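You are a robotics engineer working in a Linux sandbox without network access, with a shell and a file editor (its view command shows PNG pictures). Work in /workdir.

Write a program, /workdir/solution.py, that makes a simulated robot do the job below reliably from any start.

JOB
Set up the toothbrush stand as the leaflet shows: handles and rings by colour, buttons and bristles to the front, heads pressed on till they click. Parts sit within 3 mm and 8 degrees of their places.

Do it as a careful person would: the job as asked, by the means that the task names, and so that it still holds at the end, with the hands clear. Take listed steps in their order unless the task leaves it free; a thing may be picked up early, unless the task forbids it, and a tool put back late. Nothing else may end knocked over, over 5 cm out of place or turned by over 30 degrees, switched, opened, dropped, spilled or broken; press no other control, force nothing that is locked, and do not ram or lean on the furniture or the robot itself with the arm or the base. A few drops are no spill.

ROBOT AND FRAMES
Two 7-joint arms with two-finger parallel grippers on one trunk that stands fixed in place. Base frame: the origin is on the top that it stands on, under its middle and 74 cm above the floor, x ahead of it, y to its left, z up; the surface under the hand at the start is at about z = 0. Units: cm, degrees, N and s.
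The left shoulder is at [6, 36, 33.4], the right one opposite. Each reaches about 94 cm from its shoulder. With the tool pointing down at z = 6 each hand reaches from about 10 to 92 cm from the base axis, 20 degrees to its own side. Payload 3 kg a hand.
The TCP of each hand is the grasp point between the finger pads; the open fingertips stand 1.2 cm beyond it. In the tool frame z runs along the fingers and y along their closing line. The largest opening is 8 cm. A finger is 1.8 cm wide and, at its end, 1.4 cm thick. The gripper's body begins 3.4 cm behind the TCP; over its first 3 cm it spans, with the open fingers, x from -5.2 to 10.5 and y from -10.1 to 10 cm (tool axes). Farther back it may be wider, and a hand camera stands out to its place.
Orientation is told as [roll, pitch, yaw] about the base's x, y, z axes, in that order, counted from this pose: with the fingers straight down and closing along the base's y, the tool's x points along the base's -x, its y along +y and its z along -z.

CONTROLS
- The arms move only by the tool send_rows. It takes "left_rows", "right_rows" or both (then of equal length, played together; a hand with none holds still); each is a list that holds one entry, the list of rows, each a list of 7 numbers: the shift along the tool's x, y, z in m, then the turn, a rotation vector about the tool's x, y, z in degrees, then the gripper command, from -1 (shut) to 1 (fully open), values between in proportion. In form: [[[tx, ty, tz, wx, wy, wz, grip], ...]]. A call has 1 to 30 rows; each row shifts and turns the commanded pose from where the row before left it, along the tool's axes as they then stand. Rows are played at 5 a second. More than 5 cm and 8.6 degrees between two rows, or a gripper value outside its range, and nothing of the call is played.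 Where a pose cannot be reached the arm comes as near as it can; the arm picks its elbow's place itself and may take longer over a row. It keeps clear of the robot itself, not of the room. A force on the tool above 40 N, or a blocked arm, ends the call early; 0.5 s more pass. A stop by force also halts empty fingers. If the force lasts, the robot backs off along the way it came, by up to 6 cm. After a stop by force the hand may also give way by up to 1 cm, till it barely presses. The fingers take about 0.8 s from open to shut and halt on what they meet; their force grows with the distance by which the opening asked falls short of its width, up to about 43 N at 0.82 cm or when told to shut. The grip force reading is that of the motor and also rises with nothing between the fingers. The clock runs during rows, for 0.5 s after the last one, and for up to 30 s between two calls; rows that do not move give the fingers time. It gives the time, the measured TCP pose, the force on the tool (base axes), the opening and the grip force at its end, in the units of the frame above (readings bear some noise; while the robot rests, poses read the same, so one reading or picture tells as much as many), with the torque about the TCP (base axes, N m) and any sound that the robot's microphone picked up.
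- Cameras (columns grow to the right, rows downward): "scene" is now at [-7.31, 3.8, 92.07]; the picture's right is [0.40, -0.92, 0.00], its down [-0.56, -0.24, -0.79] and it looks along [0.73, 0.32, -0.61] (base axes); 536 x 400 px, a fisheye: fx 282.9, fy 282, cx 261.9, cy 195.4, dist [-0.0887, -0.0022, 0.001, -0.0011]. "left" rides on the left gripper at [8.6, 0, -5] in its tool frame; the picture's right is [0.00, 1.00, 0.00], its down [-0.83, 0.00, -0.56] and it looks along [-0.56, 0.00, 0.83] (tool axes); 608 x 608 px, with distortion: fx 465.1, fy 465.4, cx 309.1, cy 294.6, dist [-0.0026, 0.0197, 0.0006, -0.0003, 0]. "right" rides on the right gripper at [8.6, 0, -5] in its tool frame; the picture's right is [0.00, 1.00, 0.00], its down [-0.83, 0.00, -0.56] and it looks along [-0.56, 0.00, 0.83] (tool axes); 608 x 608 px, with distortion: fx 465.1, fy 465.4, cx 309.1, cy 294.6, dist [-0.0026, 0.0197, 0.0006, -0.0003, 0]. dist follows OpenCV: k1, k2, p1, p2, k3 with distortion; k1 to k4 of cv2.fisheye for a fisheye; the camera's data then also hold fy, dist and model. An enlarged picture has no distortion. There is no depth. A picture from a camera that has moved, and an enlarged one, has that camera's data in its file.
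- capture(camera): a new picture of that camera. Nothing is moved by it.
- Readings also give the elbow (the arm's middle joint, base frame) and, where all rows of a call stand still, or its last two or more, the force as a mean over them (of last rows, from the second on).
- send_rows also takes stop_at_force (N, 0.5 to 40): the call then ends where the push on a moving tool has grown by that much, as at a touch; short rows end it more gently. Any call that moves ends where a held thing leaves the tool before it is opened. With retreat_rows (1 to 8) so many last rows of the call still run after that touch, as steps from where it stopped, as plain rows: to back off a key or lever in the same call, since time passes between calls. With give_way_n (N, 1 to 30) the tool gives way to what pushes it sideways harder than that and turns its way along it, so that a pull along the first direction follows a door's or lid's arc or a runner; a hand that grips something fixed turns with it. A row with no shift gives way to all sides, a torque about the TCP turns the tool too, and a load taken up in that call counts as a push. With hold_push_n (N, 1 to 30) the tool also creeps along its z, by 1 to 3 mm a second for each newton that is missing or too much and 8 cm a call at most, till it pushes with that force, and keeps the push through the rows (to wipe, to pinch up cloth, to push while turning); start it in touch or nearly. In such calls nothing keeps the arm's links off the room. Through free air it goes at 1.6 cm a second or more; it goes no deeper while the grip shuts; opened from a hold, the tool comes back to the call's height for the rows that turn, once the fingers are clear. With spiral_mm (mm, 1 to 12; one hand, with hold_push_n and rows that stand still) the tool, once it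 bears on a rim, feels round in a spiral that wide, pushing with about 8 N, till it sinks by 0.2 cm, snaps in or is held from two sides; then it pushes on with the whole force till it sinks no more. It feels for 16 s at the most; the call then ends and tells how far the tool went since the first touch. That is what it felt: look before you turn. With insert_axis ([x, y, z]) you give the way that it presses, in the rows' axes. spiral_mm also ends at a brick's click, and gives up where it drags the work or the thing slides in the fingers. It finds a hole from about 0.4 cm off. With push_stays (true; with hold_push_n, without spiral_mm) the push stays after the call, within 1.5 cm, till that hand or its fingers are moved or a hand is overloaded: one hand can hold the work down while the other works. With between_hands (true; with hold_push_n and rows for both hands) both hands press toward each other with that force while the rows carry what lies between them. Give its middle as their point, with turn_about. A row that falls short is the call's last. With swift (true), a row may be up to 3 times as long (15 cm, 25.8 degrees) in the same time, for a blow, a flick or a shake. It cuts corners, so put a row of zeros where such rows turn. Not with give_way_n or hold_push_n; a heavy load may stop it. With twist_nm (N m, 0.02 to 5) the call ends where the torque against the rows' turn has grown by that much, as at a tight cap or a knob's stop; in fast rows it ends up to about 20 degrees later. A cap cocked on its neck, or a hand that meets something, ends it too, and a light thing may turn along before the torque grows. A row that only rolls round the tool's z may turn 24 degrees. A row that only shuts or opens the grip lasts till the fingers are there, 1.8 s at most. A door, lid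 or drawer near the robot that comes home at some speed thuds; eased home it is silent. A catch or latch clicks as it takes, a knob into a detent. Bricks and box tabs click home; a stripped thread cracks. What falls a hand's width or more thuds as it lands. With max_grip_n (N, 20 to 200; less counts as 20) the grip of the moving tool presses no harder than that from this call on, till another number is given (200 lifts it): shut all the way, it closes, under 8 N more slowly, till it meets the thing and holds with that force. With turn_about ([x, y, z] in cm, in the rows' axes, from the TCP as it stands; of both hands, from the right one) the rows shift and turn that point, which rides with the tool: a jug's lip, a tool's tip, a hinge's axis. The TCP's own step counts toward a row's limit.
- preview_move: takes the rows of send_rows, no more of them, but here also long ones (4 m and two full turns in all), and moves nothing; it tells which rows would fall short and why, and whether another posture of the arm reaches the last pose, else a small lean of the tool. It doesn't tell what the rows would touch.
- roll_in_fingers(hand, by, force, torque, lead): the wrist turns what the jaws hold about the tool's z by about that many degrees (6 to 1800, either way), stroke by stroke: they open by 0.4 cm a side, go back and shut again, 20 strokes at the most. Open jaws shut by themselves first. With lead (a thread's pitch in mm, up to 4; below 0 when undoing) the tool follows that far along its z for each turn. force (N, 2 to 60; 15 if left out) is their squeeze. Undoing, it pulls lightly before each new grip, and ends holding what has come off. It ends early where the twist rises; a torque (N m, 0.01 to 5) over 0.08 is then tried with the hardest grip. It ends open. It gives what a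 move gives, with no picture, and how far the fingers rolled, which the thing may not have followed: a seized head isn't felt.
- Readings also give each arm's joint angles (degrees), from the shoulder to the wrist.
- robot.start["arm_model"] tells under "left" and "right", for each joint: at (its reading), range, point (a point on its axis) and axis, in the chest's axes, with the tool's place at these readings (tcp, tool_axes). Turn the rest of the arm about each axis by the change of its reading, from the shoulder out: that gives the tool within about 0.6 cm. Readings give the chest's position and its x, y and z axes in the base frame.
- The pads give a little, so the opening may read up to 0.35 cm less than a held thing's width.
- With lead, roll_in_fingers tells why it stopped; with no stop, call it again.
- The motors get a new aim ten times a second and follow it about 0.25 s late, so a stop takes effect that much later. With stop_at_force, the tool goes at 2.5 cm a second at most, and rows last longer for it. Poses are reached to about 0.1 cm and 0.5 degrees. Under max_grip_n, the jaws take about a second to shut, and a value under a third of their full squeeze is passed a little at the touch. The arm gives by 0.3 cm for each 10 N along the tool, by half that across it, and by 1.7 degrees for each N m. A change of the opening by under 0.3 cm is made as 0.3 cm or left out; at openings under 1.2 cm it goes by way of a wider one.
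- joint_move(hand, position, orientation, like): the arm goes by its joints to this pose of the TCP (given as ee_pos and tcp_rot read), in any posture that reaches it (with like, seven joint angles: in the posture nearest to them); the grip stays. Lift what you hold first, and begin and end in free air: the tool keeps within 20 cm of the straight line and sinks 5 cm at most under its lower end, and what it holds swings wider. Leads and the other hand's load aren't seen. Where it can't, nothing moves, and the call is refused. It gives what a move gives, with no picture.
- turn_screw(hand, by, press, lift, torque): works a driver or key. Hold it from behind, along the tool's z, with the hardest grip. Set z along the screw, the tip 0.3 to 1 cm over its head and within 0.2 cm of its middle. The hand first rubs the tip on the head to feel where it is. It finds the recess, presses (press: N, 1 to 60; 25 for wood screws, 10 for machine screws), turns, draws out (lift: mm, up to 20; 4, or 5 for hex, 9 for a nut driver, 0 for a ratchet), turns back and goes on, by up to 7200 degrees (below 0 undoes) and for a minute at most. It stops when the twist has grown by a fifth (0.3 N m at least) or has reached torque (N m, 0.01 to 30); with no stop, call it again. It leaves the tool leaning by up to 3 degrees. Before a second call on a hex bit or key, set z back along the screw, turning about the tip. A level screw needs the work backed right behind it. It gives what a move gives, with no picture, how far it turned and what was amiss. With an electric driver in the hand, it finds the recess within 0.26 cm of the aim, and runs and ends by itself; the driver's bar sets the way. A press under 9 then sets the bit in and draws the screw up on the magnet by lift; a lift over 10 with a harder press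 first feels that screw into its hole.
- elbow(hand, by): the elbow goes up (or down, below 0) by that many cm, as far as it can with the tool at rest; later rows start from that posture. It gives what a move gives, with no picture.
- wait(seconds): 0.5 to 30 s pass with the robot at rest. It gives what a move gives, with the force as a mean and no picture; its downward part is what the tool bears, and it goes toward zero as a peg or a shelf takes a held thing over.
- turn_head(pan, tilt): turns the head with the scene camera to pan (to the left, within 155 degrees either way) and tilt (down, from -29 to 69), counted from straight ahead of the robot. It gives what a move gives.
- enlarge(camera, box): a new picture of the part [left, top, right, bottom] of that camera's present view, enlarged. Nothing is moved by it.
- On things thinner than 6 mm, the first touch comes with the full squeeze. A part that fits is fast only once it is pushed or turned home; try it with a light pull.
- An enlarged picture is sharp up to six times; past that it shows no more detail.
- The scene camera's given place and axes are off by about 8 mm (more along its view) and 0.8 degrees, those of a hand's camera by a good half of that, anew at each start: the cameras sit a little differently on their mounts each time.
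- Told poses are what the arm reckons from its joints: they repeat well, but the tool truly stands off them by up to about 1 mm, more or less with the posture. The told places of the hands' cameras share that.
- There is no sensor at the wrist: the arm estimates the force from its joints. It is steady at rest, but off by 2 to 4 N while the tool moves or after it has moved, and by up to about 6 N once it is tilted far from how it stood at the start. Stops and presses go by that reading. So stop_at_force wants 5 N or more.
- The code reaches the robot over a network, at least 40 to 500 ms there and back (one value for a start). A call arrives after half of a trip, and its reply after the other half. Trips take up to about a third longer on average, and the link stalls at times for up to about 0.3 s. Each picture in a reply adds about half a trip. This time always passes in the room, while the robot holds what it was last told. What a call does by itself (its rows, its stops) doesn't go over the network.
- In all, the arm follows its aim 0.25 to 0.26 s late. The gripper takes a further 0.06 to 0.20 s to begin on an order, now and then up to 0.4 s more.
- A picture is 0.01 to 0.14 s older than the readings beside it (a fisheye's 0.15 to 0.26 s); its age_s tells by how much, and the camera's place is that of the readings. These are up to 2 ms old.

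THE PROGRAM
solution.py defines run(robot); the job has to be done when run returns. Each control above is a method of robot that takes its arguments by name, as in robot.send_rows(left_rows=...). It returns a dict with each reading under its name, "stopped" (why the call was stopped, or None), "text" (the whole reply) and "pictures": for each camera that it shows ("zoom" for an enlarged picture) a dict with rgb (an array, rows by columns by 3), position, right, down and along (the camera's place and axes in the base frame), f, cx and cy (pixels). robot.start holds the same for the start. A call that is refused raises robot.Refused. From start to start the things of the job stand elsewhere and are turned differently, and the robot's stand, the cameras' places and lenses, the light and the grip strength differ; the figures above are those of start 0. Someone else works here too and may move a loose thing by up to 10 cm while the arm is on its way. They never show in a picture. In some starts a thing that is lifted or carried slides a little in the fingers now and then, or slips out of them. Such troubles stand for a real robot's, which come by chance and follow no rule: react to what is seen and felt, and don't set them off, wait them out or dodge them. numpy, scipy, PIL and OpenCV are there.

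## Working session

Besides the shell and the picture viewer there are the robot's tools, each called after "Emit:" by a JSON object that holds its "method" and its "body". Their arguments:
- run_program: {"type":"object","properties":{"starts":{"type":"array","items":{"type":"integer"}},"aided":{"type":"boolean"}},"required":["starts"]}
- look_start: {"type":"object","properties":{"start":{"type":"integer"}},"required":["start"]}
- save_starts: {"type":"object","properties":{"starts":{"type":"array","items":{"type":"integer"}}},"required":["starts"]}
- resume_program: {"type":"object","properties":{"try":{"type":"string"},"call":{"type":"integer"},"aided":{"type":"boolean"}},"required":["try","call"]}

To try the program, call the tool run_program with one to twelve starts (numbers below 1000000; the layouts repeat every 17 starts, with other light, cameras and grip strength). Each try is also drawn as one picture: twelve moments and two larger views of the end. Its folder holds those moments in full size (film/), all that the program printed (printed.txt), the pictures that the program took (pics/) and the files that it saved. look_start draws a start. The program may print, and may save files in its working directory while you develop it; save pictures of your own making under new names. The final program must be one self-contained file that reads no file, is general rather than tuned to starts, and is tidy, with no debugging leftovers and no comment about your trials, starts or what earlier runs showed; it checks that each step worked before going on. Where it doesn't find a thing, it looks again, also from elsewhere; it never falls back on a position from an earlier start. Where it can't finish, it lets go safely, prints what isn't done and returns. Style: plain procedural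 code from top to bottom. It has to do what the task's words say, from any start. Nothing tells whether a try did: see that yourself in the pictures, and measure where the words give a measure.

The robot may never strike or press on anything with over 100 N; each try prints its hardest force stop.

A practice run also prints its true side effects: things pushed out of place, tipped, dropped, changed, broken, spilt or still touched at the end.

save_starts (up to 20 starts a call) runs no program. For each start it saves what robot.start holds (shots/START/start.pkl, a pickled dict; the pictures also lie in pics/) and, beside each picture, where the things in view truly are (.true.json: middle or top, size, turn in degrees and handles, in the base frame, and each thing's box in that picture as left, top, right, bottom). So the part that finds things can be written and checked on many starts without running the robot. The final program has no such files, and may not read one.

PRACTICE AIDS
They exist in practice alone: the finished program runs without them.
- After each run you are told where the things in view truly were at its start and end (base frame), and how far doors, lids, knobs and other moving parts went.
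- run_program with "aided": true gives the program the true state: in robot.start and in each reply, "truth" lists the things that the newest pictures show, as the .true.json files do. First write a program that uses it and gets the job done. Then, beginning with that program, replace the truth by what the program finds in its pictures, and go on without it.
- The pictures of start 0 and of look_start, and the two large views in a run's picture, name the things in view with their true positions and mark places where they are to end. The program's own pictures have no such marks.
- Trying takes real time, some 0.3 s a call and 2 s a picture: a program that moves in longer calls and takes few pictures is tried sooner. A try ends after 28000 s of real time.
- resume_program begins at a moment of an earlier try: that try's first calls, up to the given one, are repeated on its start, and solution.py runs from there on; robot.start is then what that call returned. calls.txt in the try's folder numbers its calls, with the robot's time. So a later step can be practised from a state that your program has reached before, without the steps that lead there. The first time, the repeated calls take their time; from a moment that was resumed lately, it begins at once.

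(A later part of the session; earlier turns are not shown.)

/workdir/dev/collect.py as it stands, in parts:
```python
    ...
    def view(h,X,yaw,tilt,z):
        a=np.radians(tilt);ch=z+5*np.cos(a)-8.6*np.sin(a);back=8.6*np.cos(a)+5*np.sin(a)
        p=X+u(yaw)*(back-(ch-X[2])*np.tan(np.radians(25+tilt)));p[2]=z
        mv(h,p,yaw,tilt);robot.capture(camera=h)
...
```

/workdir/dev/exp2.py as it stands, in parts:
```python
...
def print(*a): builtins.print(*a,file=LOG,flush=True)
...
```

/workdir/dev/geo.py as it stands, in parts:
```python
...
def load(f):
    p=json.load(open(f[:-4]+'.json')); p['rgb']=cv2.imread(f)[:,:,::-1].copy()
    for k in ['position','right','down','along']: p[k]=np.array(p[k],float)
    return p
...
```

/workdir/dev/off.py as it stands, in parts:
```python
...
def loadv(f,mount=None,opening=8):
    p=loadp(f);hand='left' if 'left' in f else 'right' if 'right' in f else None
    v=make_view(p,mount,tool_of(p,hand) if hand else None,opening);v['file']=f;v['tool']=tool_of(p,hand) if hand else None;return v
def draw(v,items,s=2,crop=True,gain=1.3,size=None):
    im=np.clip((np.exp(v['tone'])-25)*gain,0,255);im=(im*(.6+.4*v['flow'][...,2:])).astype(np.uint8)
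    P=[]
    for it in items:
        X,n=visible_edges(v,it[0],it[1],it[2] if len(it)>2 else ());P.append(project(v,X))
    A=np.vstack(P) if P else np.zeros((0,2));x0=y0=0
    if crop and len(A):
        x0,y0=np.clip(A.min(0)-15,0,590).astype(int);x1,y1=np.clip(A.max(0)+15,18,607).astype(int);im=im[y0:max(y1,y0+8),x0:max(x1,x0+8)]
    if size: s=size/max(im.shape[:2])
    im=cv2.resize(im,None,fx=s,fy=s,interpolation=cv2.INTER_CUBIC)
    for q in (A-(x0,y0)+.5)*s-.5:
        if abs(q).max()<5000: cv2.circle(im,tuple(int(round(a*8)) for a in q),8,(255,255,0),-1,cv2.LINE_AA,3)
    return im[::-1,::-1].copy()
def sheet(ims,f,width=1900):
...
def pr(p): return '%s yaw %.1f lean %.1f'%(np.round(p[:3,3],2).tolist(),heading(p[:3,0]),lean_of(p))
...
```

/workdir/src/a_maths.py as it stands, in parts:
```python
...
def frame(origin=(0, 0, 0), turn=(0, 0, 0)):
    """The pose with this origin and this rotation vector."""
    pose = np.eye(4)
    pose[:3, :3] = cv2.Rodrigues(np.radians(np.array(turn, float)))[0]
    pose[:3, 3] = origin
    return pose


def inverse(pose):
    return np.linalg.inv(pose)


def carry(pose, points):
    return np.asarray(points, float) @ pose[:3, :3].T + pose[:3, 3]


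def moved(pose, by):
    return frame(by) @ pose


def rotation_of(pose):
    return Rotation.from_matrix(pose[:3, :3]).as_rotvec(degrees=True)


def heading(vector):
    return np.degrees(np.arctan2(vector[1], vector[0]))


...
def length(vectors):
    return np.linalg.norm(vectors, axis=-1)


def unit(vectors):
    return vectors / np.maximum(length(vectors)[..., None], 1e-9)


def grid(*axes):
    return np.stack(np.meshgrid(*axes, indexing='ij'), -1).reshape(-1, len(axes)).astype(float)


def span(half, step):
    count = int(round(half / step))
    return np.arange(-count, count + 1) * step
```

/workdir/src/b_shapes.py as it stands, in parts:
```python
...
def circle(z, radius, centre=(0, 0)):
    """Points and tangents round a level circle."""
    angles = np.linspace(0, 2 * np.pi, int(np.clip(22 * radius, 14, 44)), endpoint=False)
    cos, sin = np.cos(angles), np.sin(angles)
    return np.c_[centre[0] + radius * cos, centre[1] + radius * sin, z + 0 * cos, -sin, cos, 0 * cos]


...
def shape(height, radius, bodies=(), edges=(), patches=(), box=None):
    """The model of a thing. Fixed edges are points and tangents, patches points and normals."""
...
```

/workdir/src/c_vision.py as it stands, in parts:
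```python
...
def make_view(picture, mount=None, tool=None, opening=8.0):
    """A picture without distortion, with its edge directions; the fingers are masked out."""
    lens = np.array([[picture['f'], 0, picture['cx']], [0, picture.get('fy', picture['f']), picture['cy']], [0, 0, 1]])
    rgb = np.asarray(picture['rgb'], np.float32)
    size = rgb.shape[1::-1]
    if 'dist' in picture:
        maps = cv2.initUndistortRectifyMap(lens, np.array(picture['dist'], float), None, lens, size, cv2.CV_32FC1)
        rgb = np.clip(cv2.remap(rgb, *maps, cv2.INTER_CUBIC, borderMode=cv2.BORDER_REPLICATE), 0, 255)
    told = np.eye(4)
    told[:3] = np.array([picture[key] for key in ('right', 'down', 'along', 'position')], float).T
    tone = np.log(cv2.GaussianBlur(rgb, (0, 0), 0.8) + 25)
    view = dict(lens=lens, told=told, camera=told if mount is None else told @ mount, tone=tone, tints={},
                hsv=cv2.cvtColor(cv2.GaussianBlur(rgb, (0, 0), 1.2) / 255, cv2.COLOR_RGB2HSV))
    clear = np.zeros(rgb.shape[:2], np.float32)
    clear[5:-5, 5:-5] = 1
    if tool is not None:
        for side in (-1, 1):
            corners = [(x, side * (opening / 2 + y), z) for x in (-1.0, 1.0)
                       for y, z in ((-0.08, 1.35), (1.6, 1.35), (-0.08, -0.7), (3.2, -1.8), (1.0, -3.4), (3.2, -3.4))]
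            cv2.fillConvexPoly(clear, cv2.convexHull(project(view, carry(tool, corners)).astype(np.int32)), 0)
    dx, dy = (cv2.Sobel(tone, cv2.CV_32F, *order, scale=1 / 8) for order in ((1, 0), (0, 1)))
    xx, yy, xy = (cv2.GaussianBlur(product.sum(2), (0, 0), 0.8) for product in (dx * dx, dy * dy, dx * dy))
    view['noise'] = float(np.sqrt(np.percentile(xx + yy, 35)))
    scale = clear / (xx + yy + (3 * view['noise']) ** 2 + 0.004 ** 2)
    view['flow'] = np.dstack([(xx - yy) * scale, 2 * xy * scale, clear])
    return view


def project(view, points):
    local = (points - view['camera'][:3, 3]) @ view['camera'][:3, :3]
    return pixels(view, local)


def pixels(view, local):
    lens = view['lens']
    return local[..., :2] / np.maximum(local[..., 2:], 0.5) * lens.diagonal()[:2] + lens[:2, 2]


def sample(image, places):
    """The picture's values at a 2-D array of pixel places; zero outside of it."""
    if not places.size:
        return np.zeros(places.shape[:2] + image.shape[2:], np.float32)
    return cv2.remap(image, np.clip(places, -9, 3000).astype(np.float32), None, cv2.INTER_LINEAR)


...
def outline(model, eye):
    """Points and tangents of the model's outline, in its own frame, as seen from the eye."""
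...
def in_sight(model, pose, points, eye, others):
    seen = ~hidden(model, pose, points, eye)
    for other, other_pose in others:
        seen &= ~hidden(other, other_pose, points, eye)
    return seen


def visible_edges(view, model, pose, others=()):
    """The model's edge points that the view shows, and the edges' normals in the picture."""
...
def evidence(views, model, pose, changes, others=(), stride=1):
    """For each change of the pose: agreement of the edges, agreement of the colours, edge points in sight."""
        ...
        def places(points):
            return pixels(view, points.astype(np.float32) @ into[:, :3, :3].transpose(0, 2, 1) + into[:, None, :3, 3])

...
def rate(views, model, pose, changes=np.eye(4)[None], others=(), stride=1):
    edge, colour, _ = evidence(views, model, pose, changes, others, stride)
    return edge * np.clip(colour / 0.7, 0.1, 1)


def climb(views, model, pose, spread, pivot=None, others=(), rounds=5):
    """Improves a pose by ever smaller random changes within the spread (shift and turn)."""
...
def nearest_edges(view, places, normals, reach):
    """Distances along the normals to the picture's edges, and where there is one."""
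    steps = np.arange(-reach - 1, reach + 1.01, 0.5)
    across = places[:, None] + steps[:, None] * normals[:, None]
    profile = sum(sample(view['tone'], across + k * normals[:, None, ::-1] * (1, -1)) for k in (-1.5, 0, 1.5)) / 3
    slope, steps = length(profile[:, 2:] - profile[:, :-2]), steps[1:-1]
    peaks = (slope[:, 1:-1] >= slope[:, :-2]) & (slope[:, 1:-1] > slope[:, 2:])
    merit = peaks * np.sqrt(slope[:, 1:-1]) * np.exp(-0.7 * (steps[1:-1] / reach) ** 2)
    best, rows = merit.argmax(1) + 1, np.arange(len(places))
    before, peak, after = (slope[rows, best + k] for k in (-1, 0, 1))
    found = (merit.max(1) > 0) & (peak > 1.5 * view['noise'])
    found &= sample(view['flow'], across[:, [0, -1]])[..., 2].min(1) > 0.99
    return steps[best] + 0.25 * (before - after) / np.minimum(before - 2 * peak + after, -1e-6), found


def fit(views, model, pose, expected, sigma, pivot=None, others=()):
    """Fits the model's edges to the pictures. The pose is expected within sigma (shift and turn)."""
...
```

View /workdir/view/a.png

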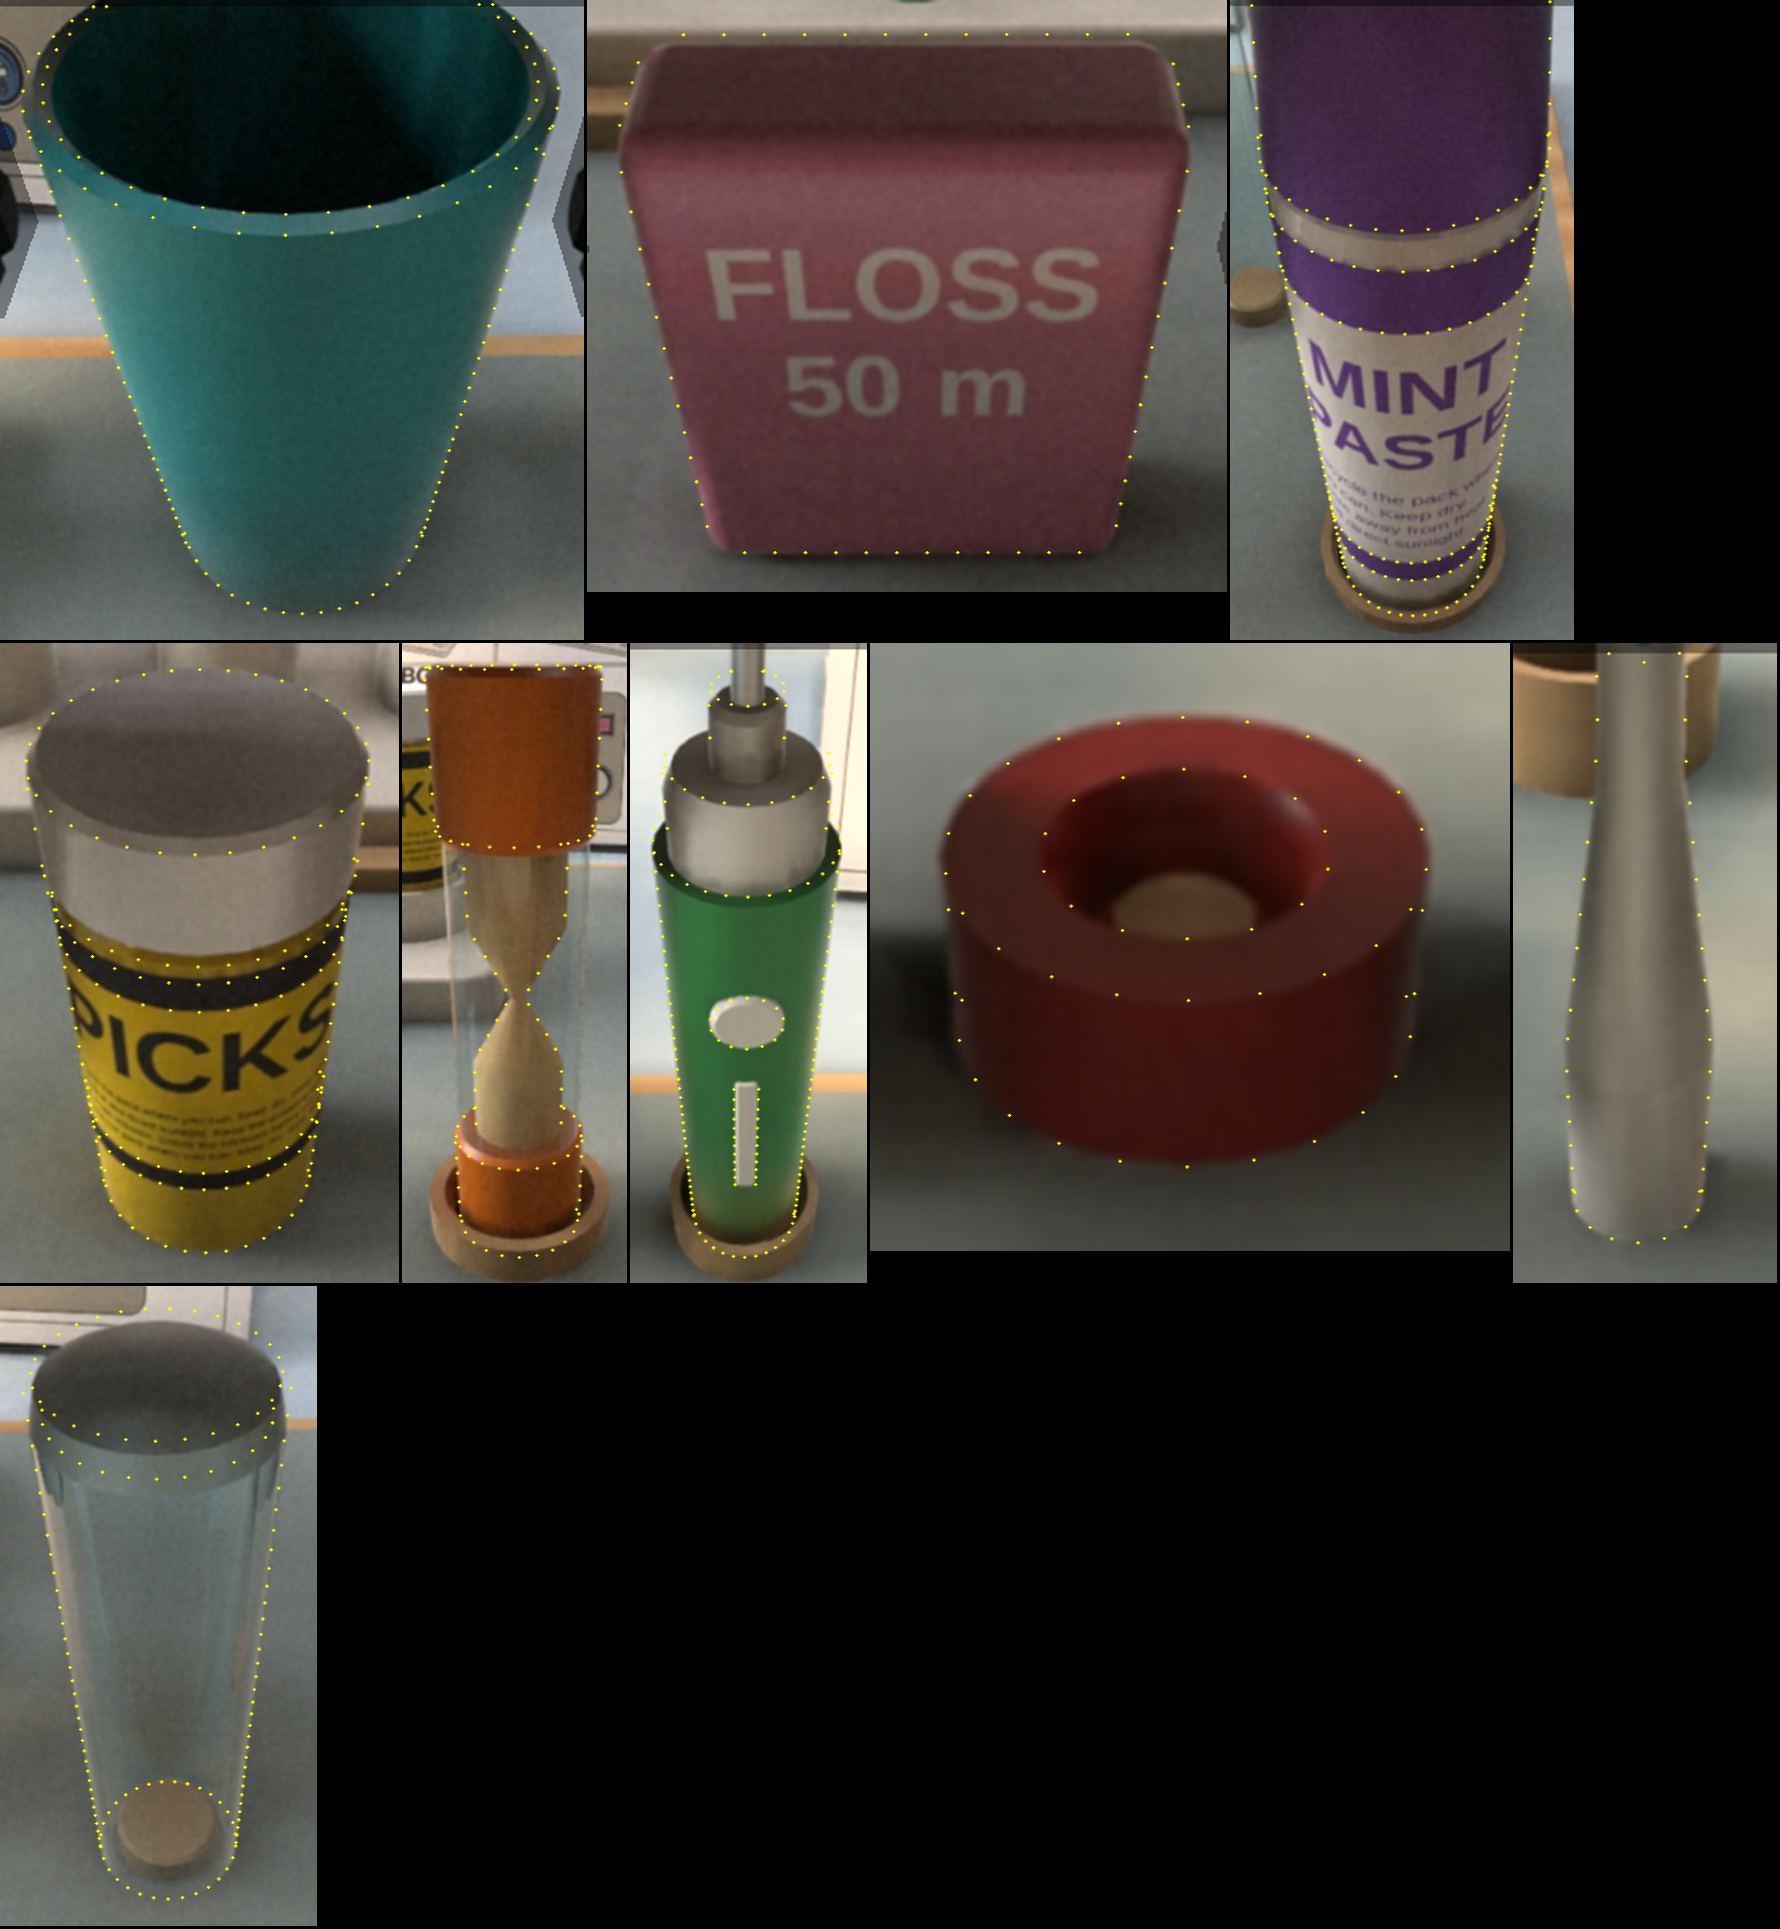

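```bash
cd /workdir; cat > src/d_find.py <<'EOF'
def shifts_of(offsets):
    changes = np.tile(np.eye(4), (len(offsets), 1, 1))
    changes[:, :offsets.shape[1], 3] = offsets
    return changes


def pixel_size(view, point):
    return length(view['camera'][:3, 3] - point) / view['lens'][0, 0]


def find_stand(view, near, half):
    """The stand's pose within half of a point, from the rims of its round sockets, and its rating."""
    step = 2.0 * pixel_size(view, near)
    axis, margin = span(half + 13, step), int(13 / step)
    offsets = shifts_of(grid(axis, axis))
    slack = np.ones((2 * int(0.4 / step) + 1,) * 2, np.uint8)
    maps = []
    for name, (centre, z, inner, outer) in SOCKETS.items():
        if name != 'floss':
            rim = shape(z, outer, edges=[circle(z, inner)[::2], circle(z, outer)[1::2]])
            found = np.concatenate([rate([view], rim, frame(near), part) for part in np.array_split(offsets, 8)])
            maps.append((centre, cv2.dilate(found.reshape(len(axis), -1).astype(np.float32), slack)))
    best, count = (-1, None), len(axis) - 2 * margin
    for yaw in range(0, 360, 2):
        total = 0
        for centre, found in maps:
            row, column = margin + np.round(carry(frame(turn=UP * yaw), (*centre, 0))[:2] / step).astype(int)
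            total = total + found[row:row + count, column:column + count]
        total = cv2.blur(total, (3, 3))
        row, column = np.unravel_index(total.argmax(), total.shape)
        if total.max() > best[0]:
            best = total.max(), frame(near + (axis[margin + row], axis[margin + column], 0), UP * yaw)
    poses = []
    for height in span(1.2, 0.6):
        ray = view['camera'][:3, 3] - best[1][:3, 3]
        pose = climb([view], SHAPES['stand'], moved(best[1], ray / ray[2] * height), (0.4, 0.4, 0.3, 0, 0, 1.5))
        poses.append(fit([view], SHAPES['stand'], pose, pose, (1, 1, 1, 1, 1, 2)))
    ratings = [rate([view], SHAPES['stand'], pose)[0] for pose in poses]
    return poses[int(np.argmax(ratings))], max(ratings)


def calibrate(views, poses):
    """The camera's true place on its mount, and the stand's pose, from the stand's pose in each view."""
    corners = np.array([(*centre, z) for centre, z, _, _ in SOCKETS.values()])
    seen = [project(view, carry(pose, corners)) for view, pose in zip(views, poses)]
    shown = [sample(view['flow'], places[None])[0, :, 2] for view, places in zip(views, seen)]

    def misses(values):
        mount, stand = frame(values[:3], values[3:6]), frame(values[6:9], UP * values[9])
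        return np.concatenate([((pixels(view, carry(inverse(view['told'] @ mount) @ stand, corners)) - places)
                                * weight[:, None]).ravel() for view, places, weight in zip(views, seen, shown)])

    start = np.r_[np.zeros(6), poses[0][:3, 3], heading(poses[0][:3, 0])]
    values = least_squares(lambda v: np.r_[misses(v), v[:6] * 2], start, loss='soft_l1').x
    return frame(values[:3], values[3:6]), frame(values[6:9], UP * values[9]), float(np.std(misses(values)))


EOF
cat > /tmp/t.py <<'EOF'
exec(open('dev/off.py').read())
CAL={}
for s in (0,1,5,6,7,10,14,15,16,19):
    D=f'runs/011_start{s}/pics/'
    v=loadv(sorted(glob.glob(D+'*zoom.png'))[0]);t=time.time();p,r=find_stand(v,np.array([45,0,2.3]),22);print(s,'scene',pr(p),round(r,2),round(time.time()-t,1))
    v=loadv(sorted(glob.glob(D+'*zoom.png'))[1]);print('   other',round(find_stand(v,np.array([45,50,2.3]),22)[1],2))
    for h in ('left','right'):
        V=[loadv(f) for f in sorted(glob.glob(D+f'*_{h}.png'))[1:7]];t=time.time()
        R=[find_stand(v,np.array([*p[:2,3],2.3]),4) for v in V]
        m,st,e=calibrate(V,[r[0] for r in R]);CAL[s,h]=m,st
        print('  ',h,np.round([r[1] for r in R],2),np.round(m[:3,3],2),np.round(rotation_of(m),2),pr(st),round(e,2),round(time.time()-t,1))
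pickle.dump(CAL,open('dev/cal.pkl','wb'))
EOF
python /tmp/t.py
```

```text
0 scene [45.66, 1.21, 0.14] yaw 0.3 lean 0.9 0.81 1.0
   other 0.24
   left [0.78 0.88 0.89 0.83 0.85 0.85] [-0.28  0.31  0.03] [-0.19  0.11  0.16] [46.05, 2.02, 2.34] yaw 0.1 lean 0.0 0.21 5.3
   right [0.86 0.92 0.91 0.87 0.91 0.9 ] [ 0.18 -0.47 -0.81] [0.28 0.06 0.22] [46.13, 2.03, 2.2] yaw 0.2 lean 0.0 0.14 5.4
1 scene [45.06, 1.97, 0.7] yaw 0.4 lean 0.9 0.82 1.0
   other 0.22
   left [0.79 0.88 0.88 0.84 0.84 0.86] [0.18 0.17 0.05] [-0.29  0.51  0.1 ] [46.06, 1.98, 2.37] yaw 0.1 lean 0.0 0.15 5.2
   right [0.81 0.89 0.88 0.84 0.88 0.88] [-0.39  0.09  0.65] [-0.47 -0.07 -0.01] [45.99, 1.95, 2.23] yaw -0.0 lean 0.0 0.15 5.5
5 scene [45.81, 1.09, 3.45] yaw 0.5 lean 0.3 0.77 1.0
   other 0.23
   left [0.83 0.92 0.92 0.87 0.88 0.89] [ 0.3   0.42 -0.29] [ 0.1  -0.11  0.12] [46.16, 2.04, 2.35] yaw 0.1 lean 0.0 0.17 5.5
   right [0.84 0.91 0.9  0.85 0.9  0.9 ] [ 0.21  0.04 -0.14] [-0.04  0.03 -0.33] [46.17, 2.06, 2.22] yaw -0.1 lean 0.0 0.17 5.5
6 scene [44.61, 1.74, 1.26] yaw -0.1 lean 1.0 0.82 1.0
   other 0.26
   left [0.76 0.86 0.87 0.81 0.82 0.82] [0.05 0.43 0.46] [ 0.14  0.16 -0.28] [46.04, 2.0, 2.4] yaw -0.1 lean 0.0 0.21 5.2
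   right [0.76 0.82 0.82 0.79 0.82 0.82] [-0.21 -0.03 -0.31] [-0.06  0.15 -0.07] [46.07, 2.05, 2.21] yaw 0.0 lean 0.0 0.21 5.3
7 scene [48.82, -6.45, 3.29] yaw 0.7 lean 0.6 0.8 1.0
   other 0.21
   left [0.69 0.84 0.88 0.79 0.76 0.81] [-0.09 -0.37  1.07] [-0.47  0.12 -0.51] [46.12, -7.94, 2.37] yaw 0.1 lean 0.0 0.49 5.5
   right [0.81 0.87 0.85 0.8  0.87 0.88] [-0.02  0.31 -0.27] [-0.55  0.06  0.06] [46.12, -7.98, 2.23] yaw -0.1 lean 0.0 0.13 5.5
10 scene [49.35, 11.38, 2.14] yaw -0.9 lean 0.2 0.82 1.0
   other 0.22
   left [0.81 0.89 0.9  0.86 0.84 0.85] [ 0.11  0.11 -0.48] [-0.01  0.44  0.12] [46.11, 11.98, 2.27] yaw 0.0 lean 0.0 0.24 5.3
   right [0.83 0.9  0.9  0.85 0.9  0.9 ] [1.08 0.12 0.37] [-0.25  0.64 -0.06] [46.03, 12.02, 2.23] yaw 0.1 lean 0.0 0.16 5.5
14 scene [41.09, 3.95, 2.04] yaw -45.5 lean 0.2 0.85 1.0
   other 0.21
   left [0.82 0.85 0.83 0.83 0.82 0.81] [-0.2  -0.02 -0.6 ] [ 0.04  0.15 -0.17] [41.15, 4.14, 2.34] yaw -45.0 lean 0.0 0.11 5.1
   right [0.87 0.91 0.9  0.88 0.9  0.89] [-0.55 -0.3  -0.15] [ 0.39 -0.14 -0.16] [41.14, 4.11, 2.18] yaw -45.2 lean 0.0 0.2 5.3
15 scene [40.34, 3.92, 0.93] yaw -44.4 lean 0.0 0.82 1.0
   other 0.22
   left [0.87 0.91 0.87 0.88 0.88 0.87] [-0.06  0.38 -1.01] [ 0.36 -0.14  0.25] [41.01, 4.11, 2.41] yaw -45.1 lean 0.0 0.25 5.2
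   right [0.88 0.92 0.9  0.87 0.9  0.9 ] [-0.28  0.16  0.48] [-0.48 -0.31  0.09] [41.0, 4.14, 2.23] yaw -44.8 lean 0.0 0.18 5.7
16 scene [41.08, 3.23, 1.27] yaw -44.1 lean 0.7 0.81 1.1
   other 0.24
   left [0.86 0.87 0.89 0.88 0.87 0.88] [0.46 0.02 0.5 ] [ 0.51 -0.11  0.51] [41.08, 4.18, 2.36] yaw -45.0 lean 0.0 0.13 5.9
   right [0.82 0.91 0.89 0.86 0.91 0.88] [ 0.17  0.04 -0.29] [-0.41  0.37  0.06] [41.11, 4.22, 2.2] yaw -45.1 lean 0.0 0.16 5.9
19 scene [45.83, 1.92, 1.36] yaw 0.5 lean 1.0 0.84 1.1
   other 0.25
   left [0.79 0.86 0.86 0.82 0.84 0.84] [-0.08 -0.7  -0.55] [0.07 0.52 0.29] [46.07, 1.99, 2.34] yaw 0.2 lean 0.0 0.19 5.6
   right [0.85 0.91 0.91 0.88 0.91 0.9 ] [-0.36  0.06  0.58] [-0.17 -0.22  0.3 ] [46.02, 2.05, 2.26] yaw -0.1 lean 0.0 0.17 5.9
```

```bash
cd /workdir; cat >> dev/off.py <<'EOF'
CAL=pickle.load(open('/workdir/dev/cal.pkl','rb'))
SRC=[('cup',41.6,24),('cup',41.6,35),('floss',60.6,-3),('pump',61.6,35),('pot',60.6,8),('timer',60.6,17),('green handle',41.6,-18.5),('red handle',41.6,-25.5),('blue handle',41.6,-32.5),('red ring',60.1,-18),('blue ring',60.1,-24.5),('green ring',60.1,-31),('head',51.6,-18),('head',51.6,-24.5),('head',51.6,-31),('cover',52.6,23),('cover',52.6,29.8),('cover',52.6,36.6)]
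DST=[(-3.6,-10.5,0),(-3.6,-3,0),(-3.6,10.8,0),(-3.6,4.2,0),(2.6,11.5,0),(2.6,6.4,0),(2.6,-5,0),(2.6,-11,0),(2.6,1,0),(2.6,-11,12.4),(2.6,1,12.4),(2.6,-5,12.4),(2.6,-11,13.2),(2.6,-5,13.2),(2.6,1,13.2),(2.6,-11,11.2),(2.6,-5,11.2),(2.6,1,11.2)]
WID=[5.6,5.6,4.2,3.6,3.2,2.1,2.7,2.7,2.7,2,2,2,1.4,1.4,1.4,2.9,2.9,2.9];GZ=[7.4,7.4,4,11,5.7,7.9,12,12,12,1.35,1.35,1.35,3.9,3.9,3.9,9.3,9.3,9.3]
def srcposes(st): return [(k,st@frame([x-46.1,y-2,-1.4])) for k,x,y in SRC]
def hand_of(f): return 'left' if 'left' in f else 'right'
EOF
cat > dev/shapefit.py <<'EOF'
exec(open('dev/off.py').read())
import collections
OBS=[]
def add(v,k,p0,sig,others=(),piv=None,low=0):
    m=SHAPES[k];e=evidence([v],m,p0,np.eye(4)[None],others)
    if e[2][0]<40: return
    p=climb([v],m,p0,[.2,.2,0,0,0,0],others=others,rounds=3);p=fit([v],m,p,p0,sig,piv,others)
    if evidence([v],m,p,np.eye(4)[None],others)[0][0]<.35: return
    eye=v['camera'][:3,3];rows=outline(m,carry(inverse(p),eye));X=carry(p,rows[:,:3]);ok=in_sight(m,p,X,eye,others);rows=rows[ok]
    X,n=visible_edges(v,m,p,others);u=project(v,X);d,f=nearest_edges(v,u,n,3);ps=pixel_size(v,p[:3,3])
    for r,x,nn,uu,dd,ff in zip(rows,X,n,u,d,f):
        if r[2]<low: continue
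        rad=unit(r[:3]*[1,1,0]);sens=lambda a:nn@(project(v,x+.01*(p[:3,:3]@a))-uu)/.01
        R=np.hypot(*r[:2])
        if k=='floss': key=('b',tuple(np.round(abs(r[3:])).astype(int)),int(r[2]>2.3) if abs(r[5])<.5 else 0)
        elif 'handle' in k and r[0]>1.38: key=('btn' if r[2]>8 else 'stripe',);rad=unit((r[:3]-[0,0,8.9])*[0,1,1 if r[2]>8 else 0])
        elif k=='head' and r[2]>5.6: key=('top',round(r[0],1),abs(r[3])>.5);rad=unit((r[:3]-[0,0,6.25])*[0,1,1])
        elif abs(r[5])<.01: key=('c',round(r[2],2),round(R,2))
        else: key=('s',int(r[2]),round(R*5)/5)
        OBS.append((k.split()[-1],key,sens(UP),sens(rad),sens(np.array([1.,0,0])),dd,ff))
for s in (0,1,5,6,10,15):
    for f in sorted(glob.glob(f'runs/011_start{s}/pics/*t.png'))[2:]+(sorted(glob.glob('runs/00[56]_start0/pics/*t.png')) if s==0 else []):
        if '000_' in f: continue
        h=hand_of(f);v=loadv(f,CAL[s,h][0]);S=srcposes(CAL[s,h][1])
        for i,(k,p) in enumerate(S): add(v,k,p,[.1,.1,.04,.2,.2,1],[(SHAPES[a],b) for j,(a,b) in enumerate(S) if j!=i],low=2 if k in('pump','timer') or 'handle' in k else 0)
for s,run in ((0,'008'),(1,'009'),(5,'009'),(6,'009')):
    F=[f for f in sorted(glob.glob(f'runs/{run}_start{s}/pics/*t.png')) if '000_' not in f];n=len(F)//18
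    print(run,s,len(F))
    for i in range(18):
        f=F[i*n];h=hand_of(f);k,p=srcposes(CAL[s,h][1])[i]
        add(loadv(f,CAL[s,h][0],WID[i]+2),k,p,[.1,.1,.04,.2,.2,1],low=2 if k in('pump','timer') or 'handle' in k else 0)
        v=loadv(F[i*n+(2 if n==5 else 1)],CAL[s,h][0],WID[i]);p=frame(v['tool'][:3,3]-UP*GZ[i]+UP*(p[2,3]-.9))
        add(v,k,p,[.1,.1,.05,.5,.5,2],piv=frame(v['tool'][:3,3]))
G=collections.defaultdict(list)
for o in OBS: G[o[:2]].append(o[2:])
for key in sorted(G,key=str):
    A=np.array(G[key],float);fr=A[:,4].mean();A=A[A[:,4]>0]
    if len(A)<15: continue
    J=A[:,[1]] if key[1][0]=='s' else A[:,:3] if key[1][0] in('btn','top','stripe') else A[:,:2]
    r=least_squares(lambda x:np.r_[J@x-A[:,3],x*5],np.zeros(J.shape[1]),loss='cauchy',f_scale=.5)
    if abs(r.x).max()>.012 or fr<.7: print(key[0],' '.join(map(str,key[1])),len(A),'found %.2f'%fr,np.round(r.x,3),'res %.2f'%np.median(abs(r.fun)))
EOF
python dev/shapefit.py
```

```text
008 0 91
009 1 37
009 5 37
009 6 37
cover c 9.5 1.3 1335 found 0.69 [-0.072 -0.015] res 0.99
cover s 9 1.4 528 found 0.69 [-0.027] res 0.64
cup c 0.05 2.42 2132 found 0.99 [0.037 0.013] res 0.32
cup c 8.45 2.84 3138 found 0.66 [-0.009  0.002] res 0.53
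cup c 8.5 2.62 3132 found 0.66 [-0.035 -0.081] res 0.46
cup s 5 2.8 521 found 0.85 [-0.013] res 0.50
cup s 6 2.8 491 found 0.76 [-0.022] res 0.42
cup s 8 2.8 284 found 0.66 [-0.005] res 0.28
floss b (np.int64(0), np.int64(0), np.int64(1)) 0 1883 found 0.99 [ 0.    -0.015] res 0.24
floss b (np.int64(0), np.int64(1), np.int64(0)) 0 859 found 0.99 [-0.011 -0.037] res 0.34
floss b (np.int64(0), np.int64(1), np.int64(0)) 1 859 found 0.97 [ 0.015 -0.049] res 0.39
floss b (np.int64(1), np.int64(0), np.int64(0)) 0 229 found 0.99 [0.056 0.009] res 0.20
floss b (np.int64(1), np.int64(0), np.int64(0)) 1 342 found 0.97 [-0.041 -0.001] res 0.23
handle btn 1802 found 0.73 [-0.     0.016 -0.071] res 0.77
handle c 0.05 1.33 180 found 1.00 [0.024 0.013] res 0.15
handle c 11.2 1.35 2044 found 0.59 [ 0.007 -0.032] res 0.59
handle c 12.35 1.08 1508 found 0.57 [-0.04  -0.061] res 0.81
handle c 13.2 0.45 1023 found 0.46 [ 0.002 -0.008] res 1.02
handle s 1 1.4 95 found 0.99 [-0.014] res 0.22
handle s 10 1.4 612 found 0.59 [-0.029] res 0.37
handle s 11 1.2 379 found 0.54 [0.015] res 0.34
handle s 11 1.4 197 found 0.57 [-0.005] res 0.28
handle s 12 0.4 199 found 0.56 [0.006] res 0.40
handle s 12 1.2 169 found 0.48 [-0.015] res 0.41
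handle s 13 0.2 319 found 0.45 [-0.014] res 0.35
handle s 13 0.4 186 found 0.53 [0.001] res 0.42
handle s 14 0.2 411 found 0.39 [-0.019] res 0.34
handle s 9 1.4 699 found 0.70 [-0.006] res 0.52
handle stripe 3851 found 0.91 [ 0.    -0.001 -0.034] res 0.31
head c 0.02 0.69 970 found 0.97 [0.031 0.028] res 0.34
head s 0 0.6 68 found 1.00 [0.014] res 0.26
head s 0 0.8 598 found 0.99 [0.018] res 0.46
head s 2 0.6 608 found 0.91 [0.014] res 0.37
head s 3 0.4 417 found 0.94 [-0.014] res 0.30
head top -0.2 True 179 found 0.77 [0.047 0.004 0.   ] res 0.33
head top -0.3 False 846 found 0.80 [ 0.027  0.001 -0.042] res 0.45
head top 0.1 True 179 found 0.77 [ 0.029 -0.006  0.   ] res 0.71
head top 0.4 True 186 found 0.79 [ 0.059 -0.057  0.   ] res 0.55
head top 0.7 True 184 found 0.79 [ 0.042 -0.034  0.   ] res 0.61
head top 0.9 False 1251 found 0.80 [ 0.001 -0.067 -0.007] res 0.59
pot c 0.05 1.54 1500 found 0.93 [ 0.08  -0.005] res 0.26
pot c 1.6 1.56 1699 found 0.96 [0.025 0.013] res 0.16
pot c 1.95 1.56 1698 found 0.96 [-0.022  0.007] res 0.23
pot c 4.6 1.56 1529 found 0.89 [0.016 0.006] res 0.23
pot c 4.95 1.56 1461 found 0.89 [ 0.012 -0.004] res 0.25
pot c 6.35 1.58 2673 found 0.83 [-0.019  0.013] res 0.23
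pot s 0 1.6 535 found 0.94 [-0.027] res 0.78
pump c 0.05 1.78 76 found 1.00 [0.187 0.01 ] res 0.16
pump c 10.5 1.8 521 found 0.78 [0.034 0.019] res 0.28
pump c 11.05 1.78 546 found 0.78 [-0.027 -0.008] res 0.29
pump c 13.6 1.1 399 found 0.55 [ 0.039 -0.001] res 0.24
pump c 2.1 1.8 575 found 0.97 [0.017 0.006] res 0.28
pump c 2.95 1.8 582 found 0.95 [-0.013  0.013] res 0.32
pump s 11 1.6 43 found 0.72 [0.029] res 0.32
pump s 12 1.4 17 found 0.42 [0.044] res 0.28
pump s 12 1.6 85 found 0.71 [0.047] res 0.29
pump s 13 1.2 15 found 0.38 [0.035] res 0.29
pump s 13 1.4 15 found 0.38 [0.053] res 0.60
pump s 2 1.8 171 found 0.96 [0.021] res 0.20
pump s 3 1.8 170 found 0.94 [0.026] res 0.13
pump s 4 1.8 167 found 0.93 [0.03] res 0.18
pump s 5 1.8 220 found 0.92 [0.028] res 0.39
pump s 6 1.8 162 found 0.90 [0.019] res 0.52
pump s 7 1.8 160 found 0.89 [0.028] res 0.42
pump s 8 1.8 159 found 0.88 [0.027] res 0.39
pump s 9 1.8 182 found 0.76 [0.02] res 0.43
ring c 0.0 1.0 1562 found 0.99 [0.017 0.001] res 0.41
ring c 0.8 0.6 1691 found 0.99 [ 0.002 -0.026] res 0.38
ring c 0.8 1.0 2629 found 0.98 [-0.006  0.014] res 0.18
timer c 6.72 1.04 677 found 0.86 [-0.016 -0.032] res 0.29
timer c 8.57 1.03 1096 found 0.80 [-0.022  0.007] res 0.47
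timer s 0 1.0 24 found 1.00 [-0.019] res 0.41
timer s 3 0.6 218 found 0.96 [0.014] res 0.19
timer s 6 1.0 100 found 0.81 [-0.051] res 0.18
timer s 7 1.0 297 found 0.80 [-0.043] res 0.25
timer s 8 1.0 194 found 0.78 [-0.017] res 0.21
```

```bash
cd /workdir; python - <<'EOF'
import re
s=open('src/c_vision.py').read()
s=s.replace("tone = np.log(cv2.GaussianBlur(rgb, (0, 0), 0.8) + 25)","tone = cv2.GaussianBlur(rgb, (0, 0), 0.8) + 25")
s=s.replace("cv2.Sobel(tone, cv2.CV_32F","cv2.Sobel(np.log(tone), cv2.CV_32F")
s=s.replace("""(1, -1)) for k in (-1.5, 0, 1.5)) / 3
""","""(1, -1)) for k in (-1.5, 0, 1.5))
    profile /= profile.mean(1, keepdims=True) + 1
""")
open('src/c_vision.py','w').write(s)
s=open('dev/off.py').read();s=s.replace("np.exp(v['tone'])-25","v['tone']-25");open('dev/off.py','w').write(s)
EOF
cat > /tmp/t.py <<'EOF'
exec(open('dev/off.py').read())
ims=[]
def close(f,i,zc,half,s=0):
    h=hand_of(f);v=loadv(f,CAL[s,h][0]);k,p0=srcposes(CAL[s,h][1])[i];m=SHAPES[k]
    p=fit([v],m,p0,p0,[.1,.1,.04,.2,.2,1]);c=project(v,carry(p,[0,0,zc]));r=half/pixel_size(v,carry(p,[0,0,zc]));S=190/r
    A=np.array([[S,0,190-S*c[0]],[0,S,190-S*c[1]]]);im=cv2.warpAffine(np.clip((v['tone']-25)*1.3,0,255).astype(np.uint8),A,(380,380),flags=cv2.INTER_CUBIC)
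    for q in project(v,visible_edges(v,m,p)[0])@A[:,:2].T+A[:,2]: cv2.circle(im,tuple(int(round(a*8)) for a in q),12,(255,0,0),-1,cv2.LINE_AA,3)
    ims.append(im[::-1,::-1])
A='runs/005_start0/pics/';B='runs/006_start0/pics/';C='runs/011_start0/pics/';D='runs/008_start0/pics/'
for f,i in ((A+'036_right.png',13),(A+'040_right.png',13),(B+'043_right.png',13),(B+'048_right.png',13),(B+'048_right.png',14),(C+'059_right.png',14),(C+'059_right.png',13),(D+'146_right.png',12),(D+'259_right.png',13),(C+'016_left.png',12)): close(f,i,6.2,1.4)
for f,i in ((A+'027_left.png',16),(C+'029_left.png',16),(C+'032_left.png',17),(D+'309_left.png',15),(D+'328_left.png',16)): close(f,i,9.5,2)
for f,i in ((B+'043_right.png',7),(B+'046_right.png',7),(B+'048_right.png',7),(D+'138_right.png',6),(C+'059_right.png',8)): close(f,i,12.5,2.6)
sheet(ims,'view/a.png',1930)
EOF
python /tmp/t.py
```

```text
(no output)
```

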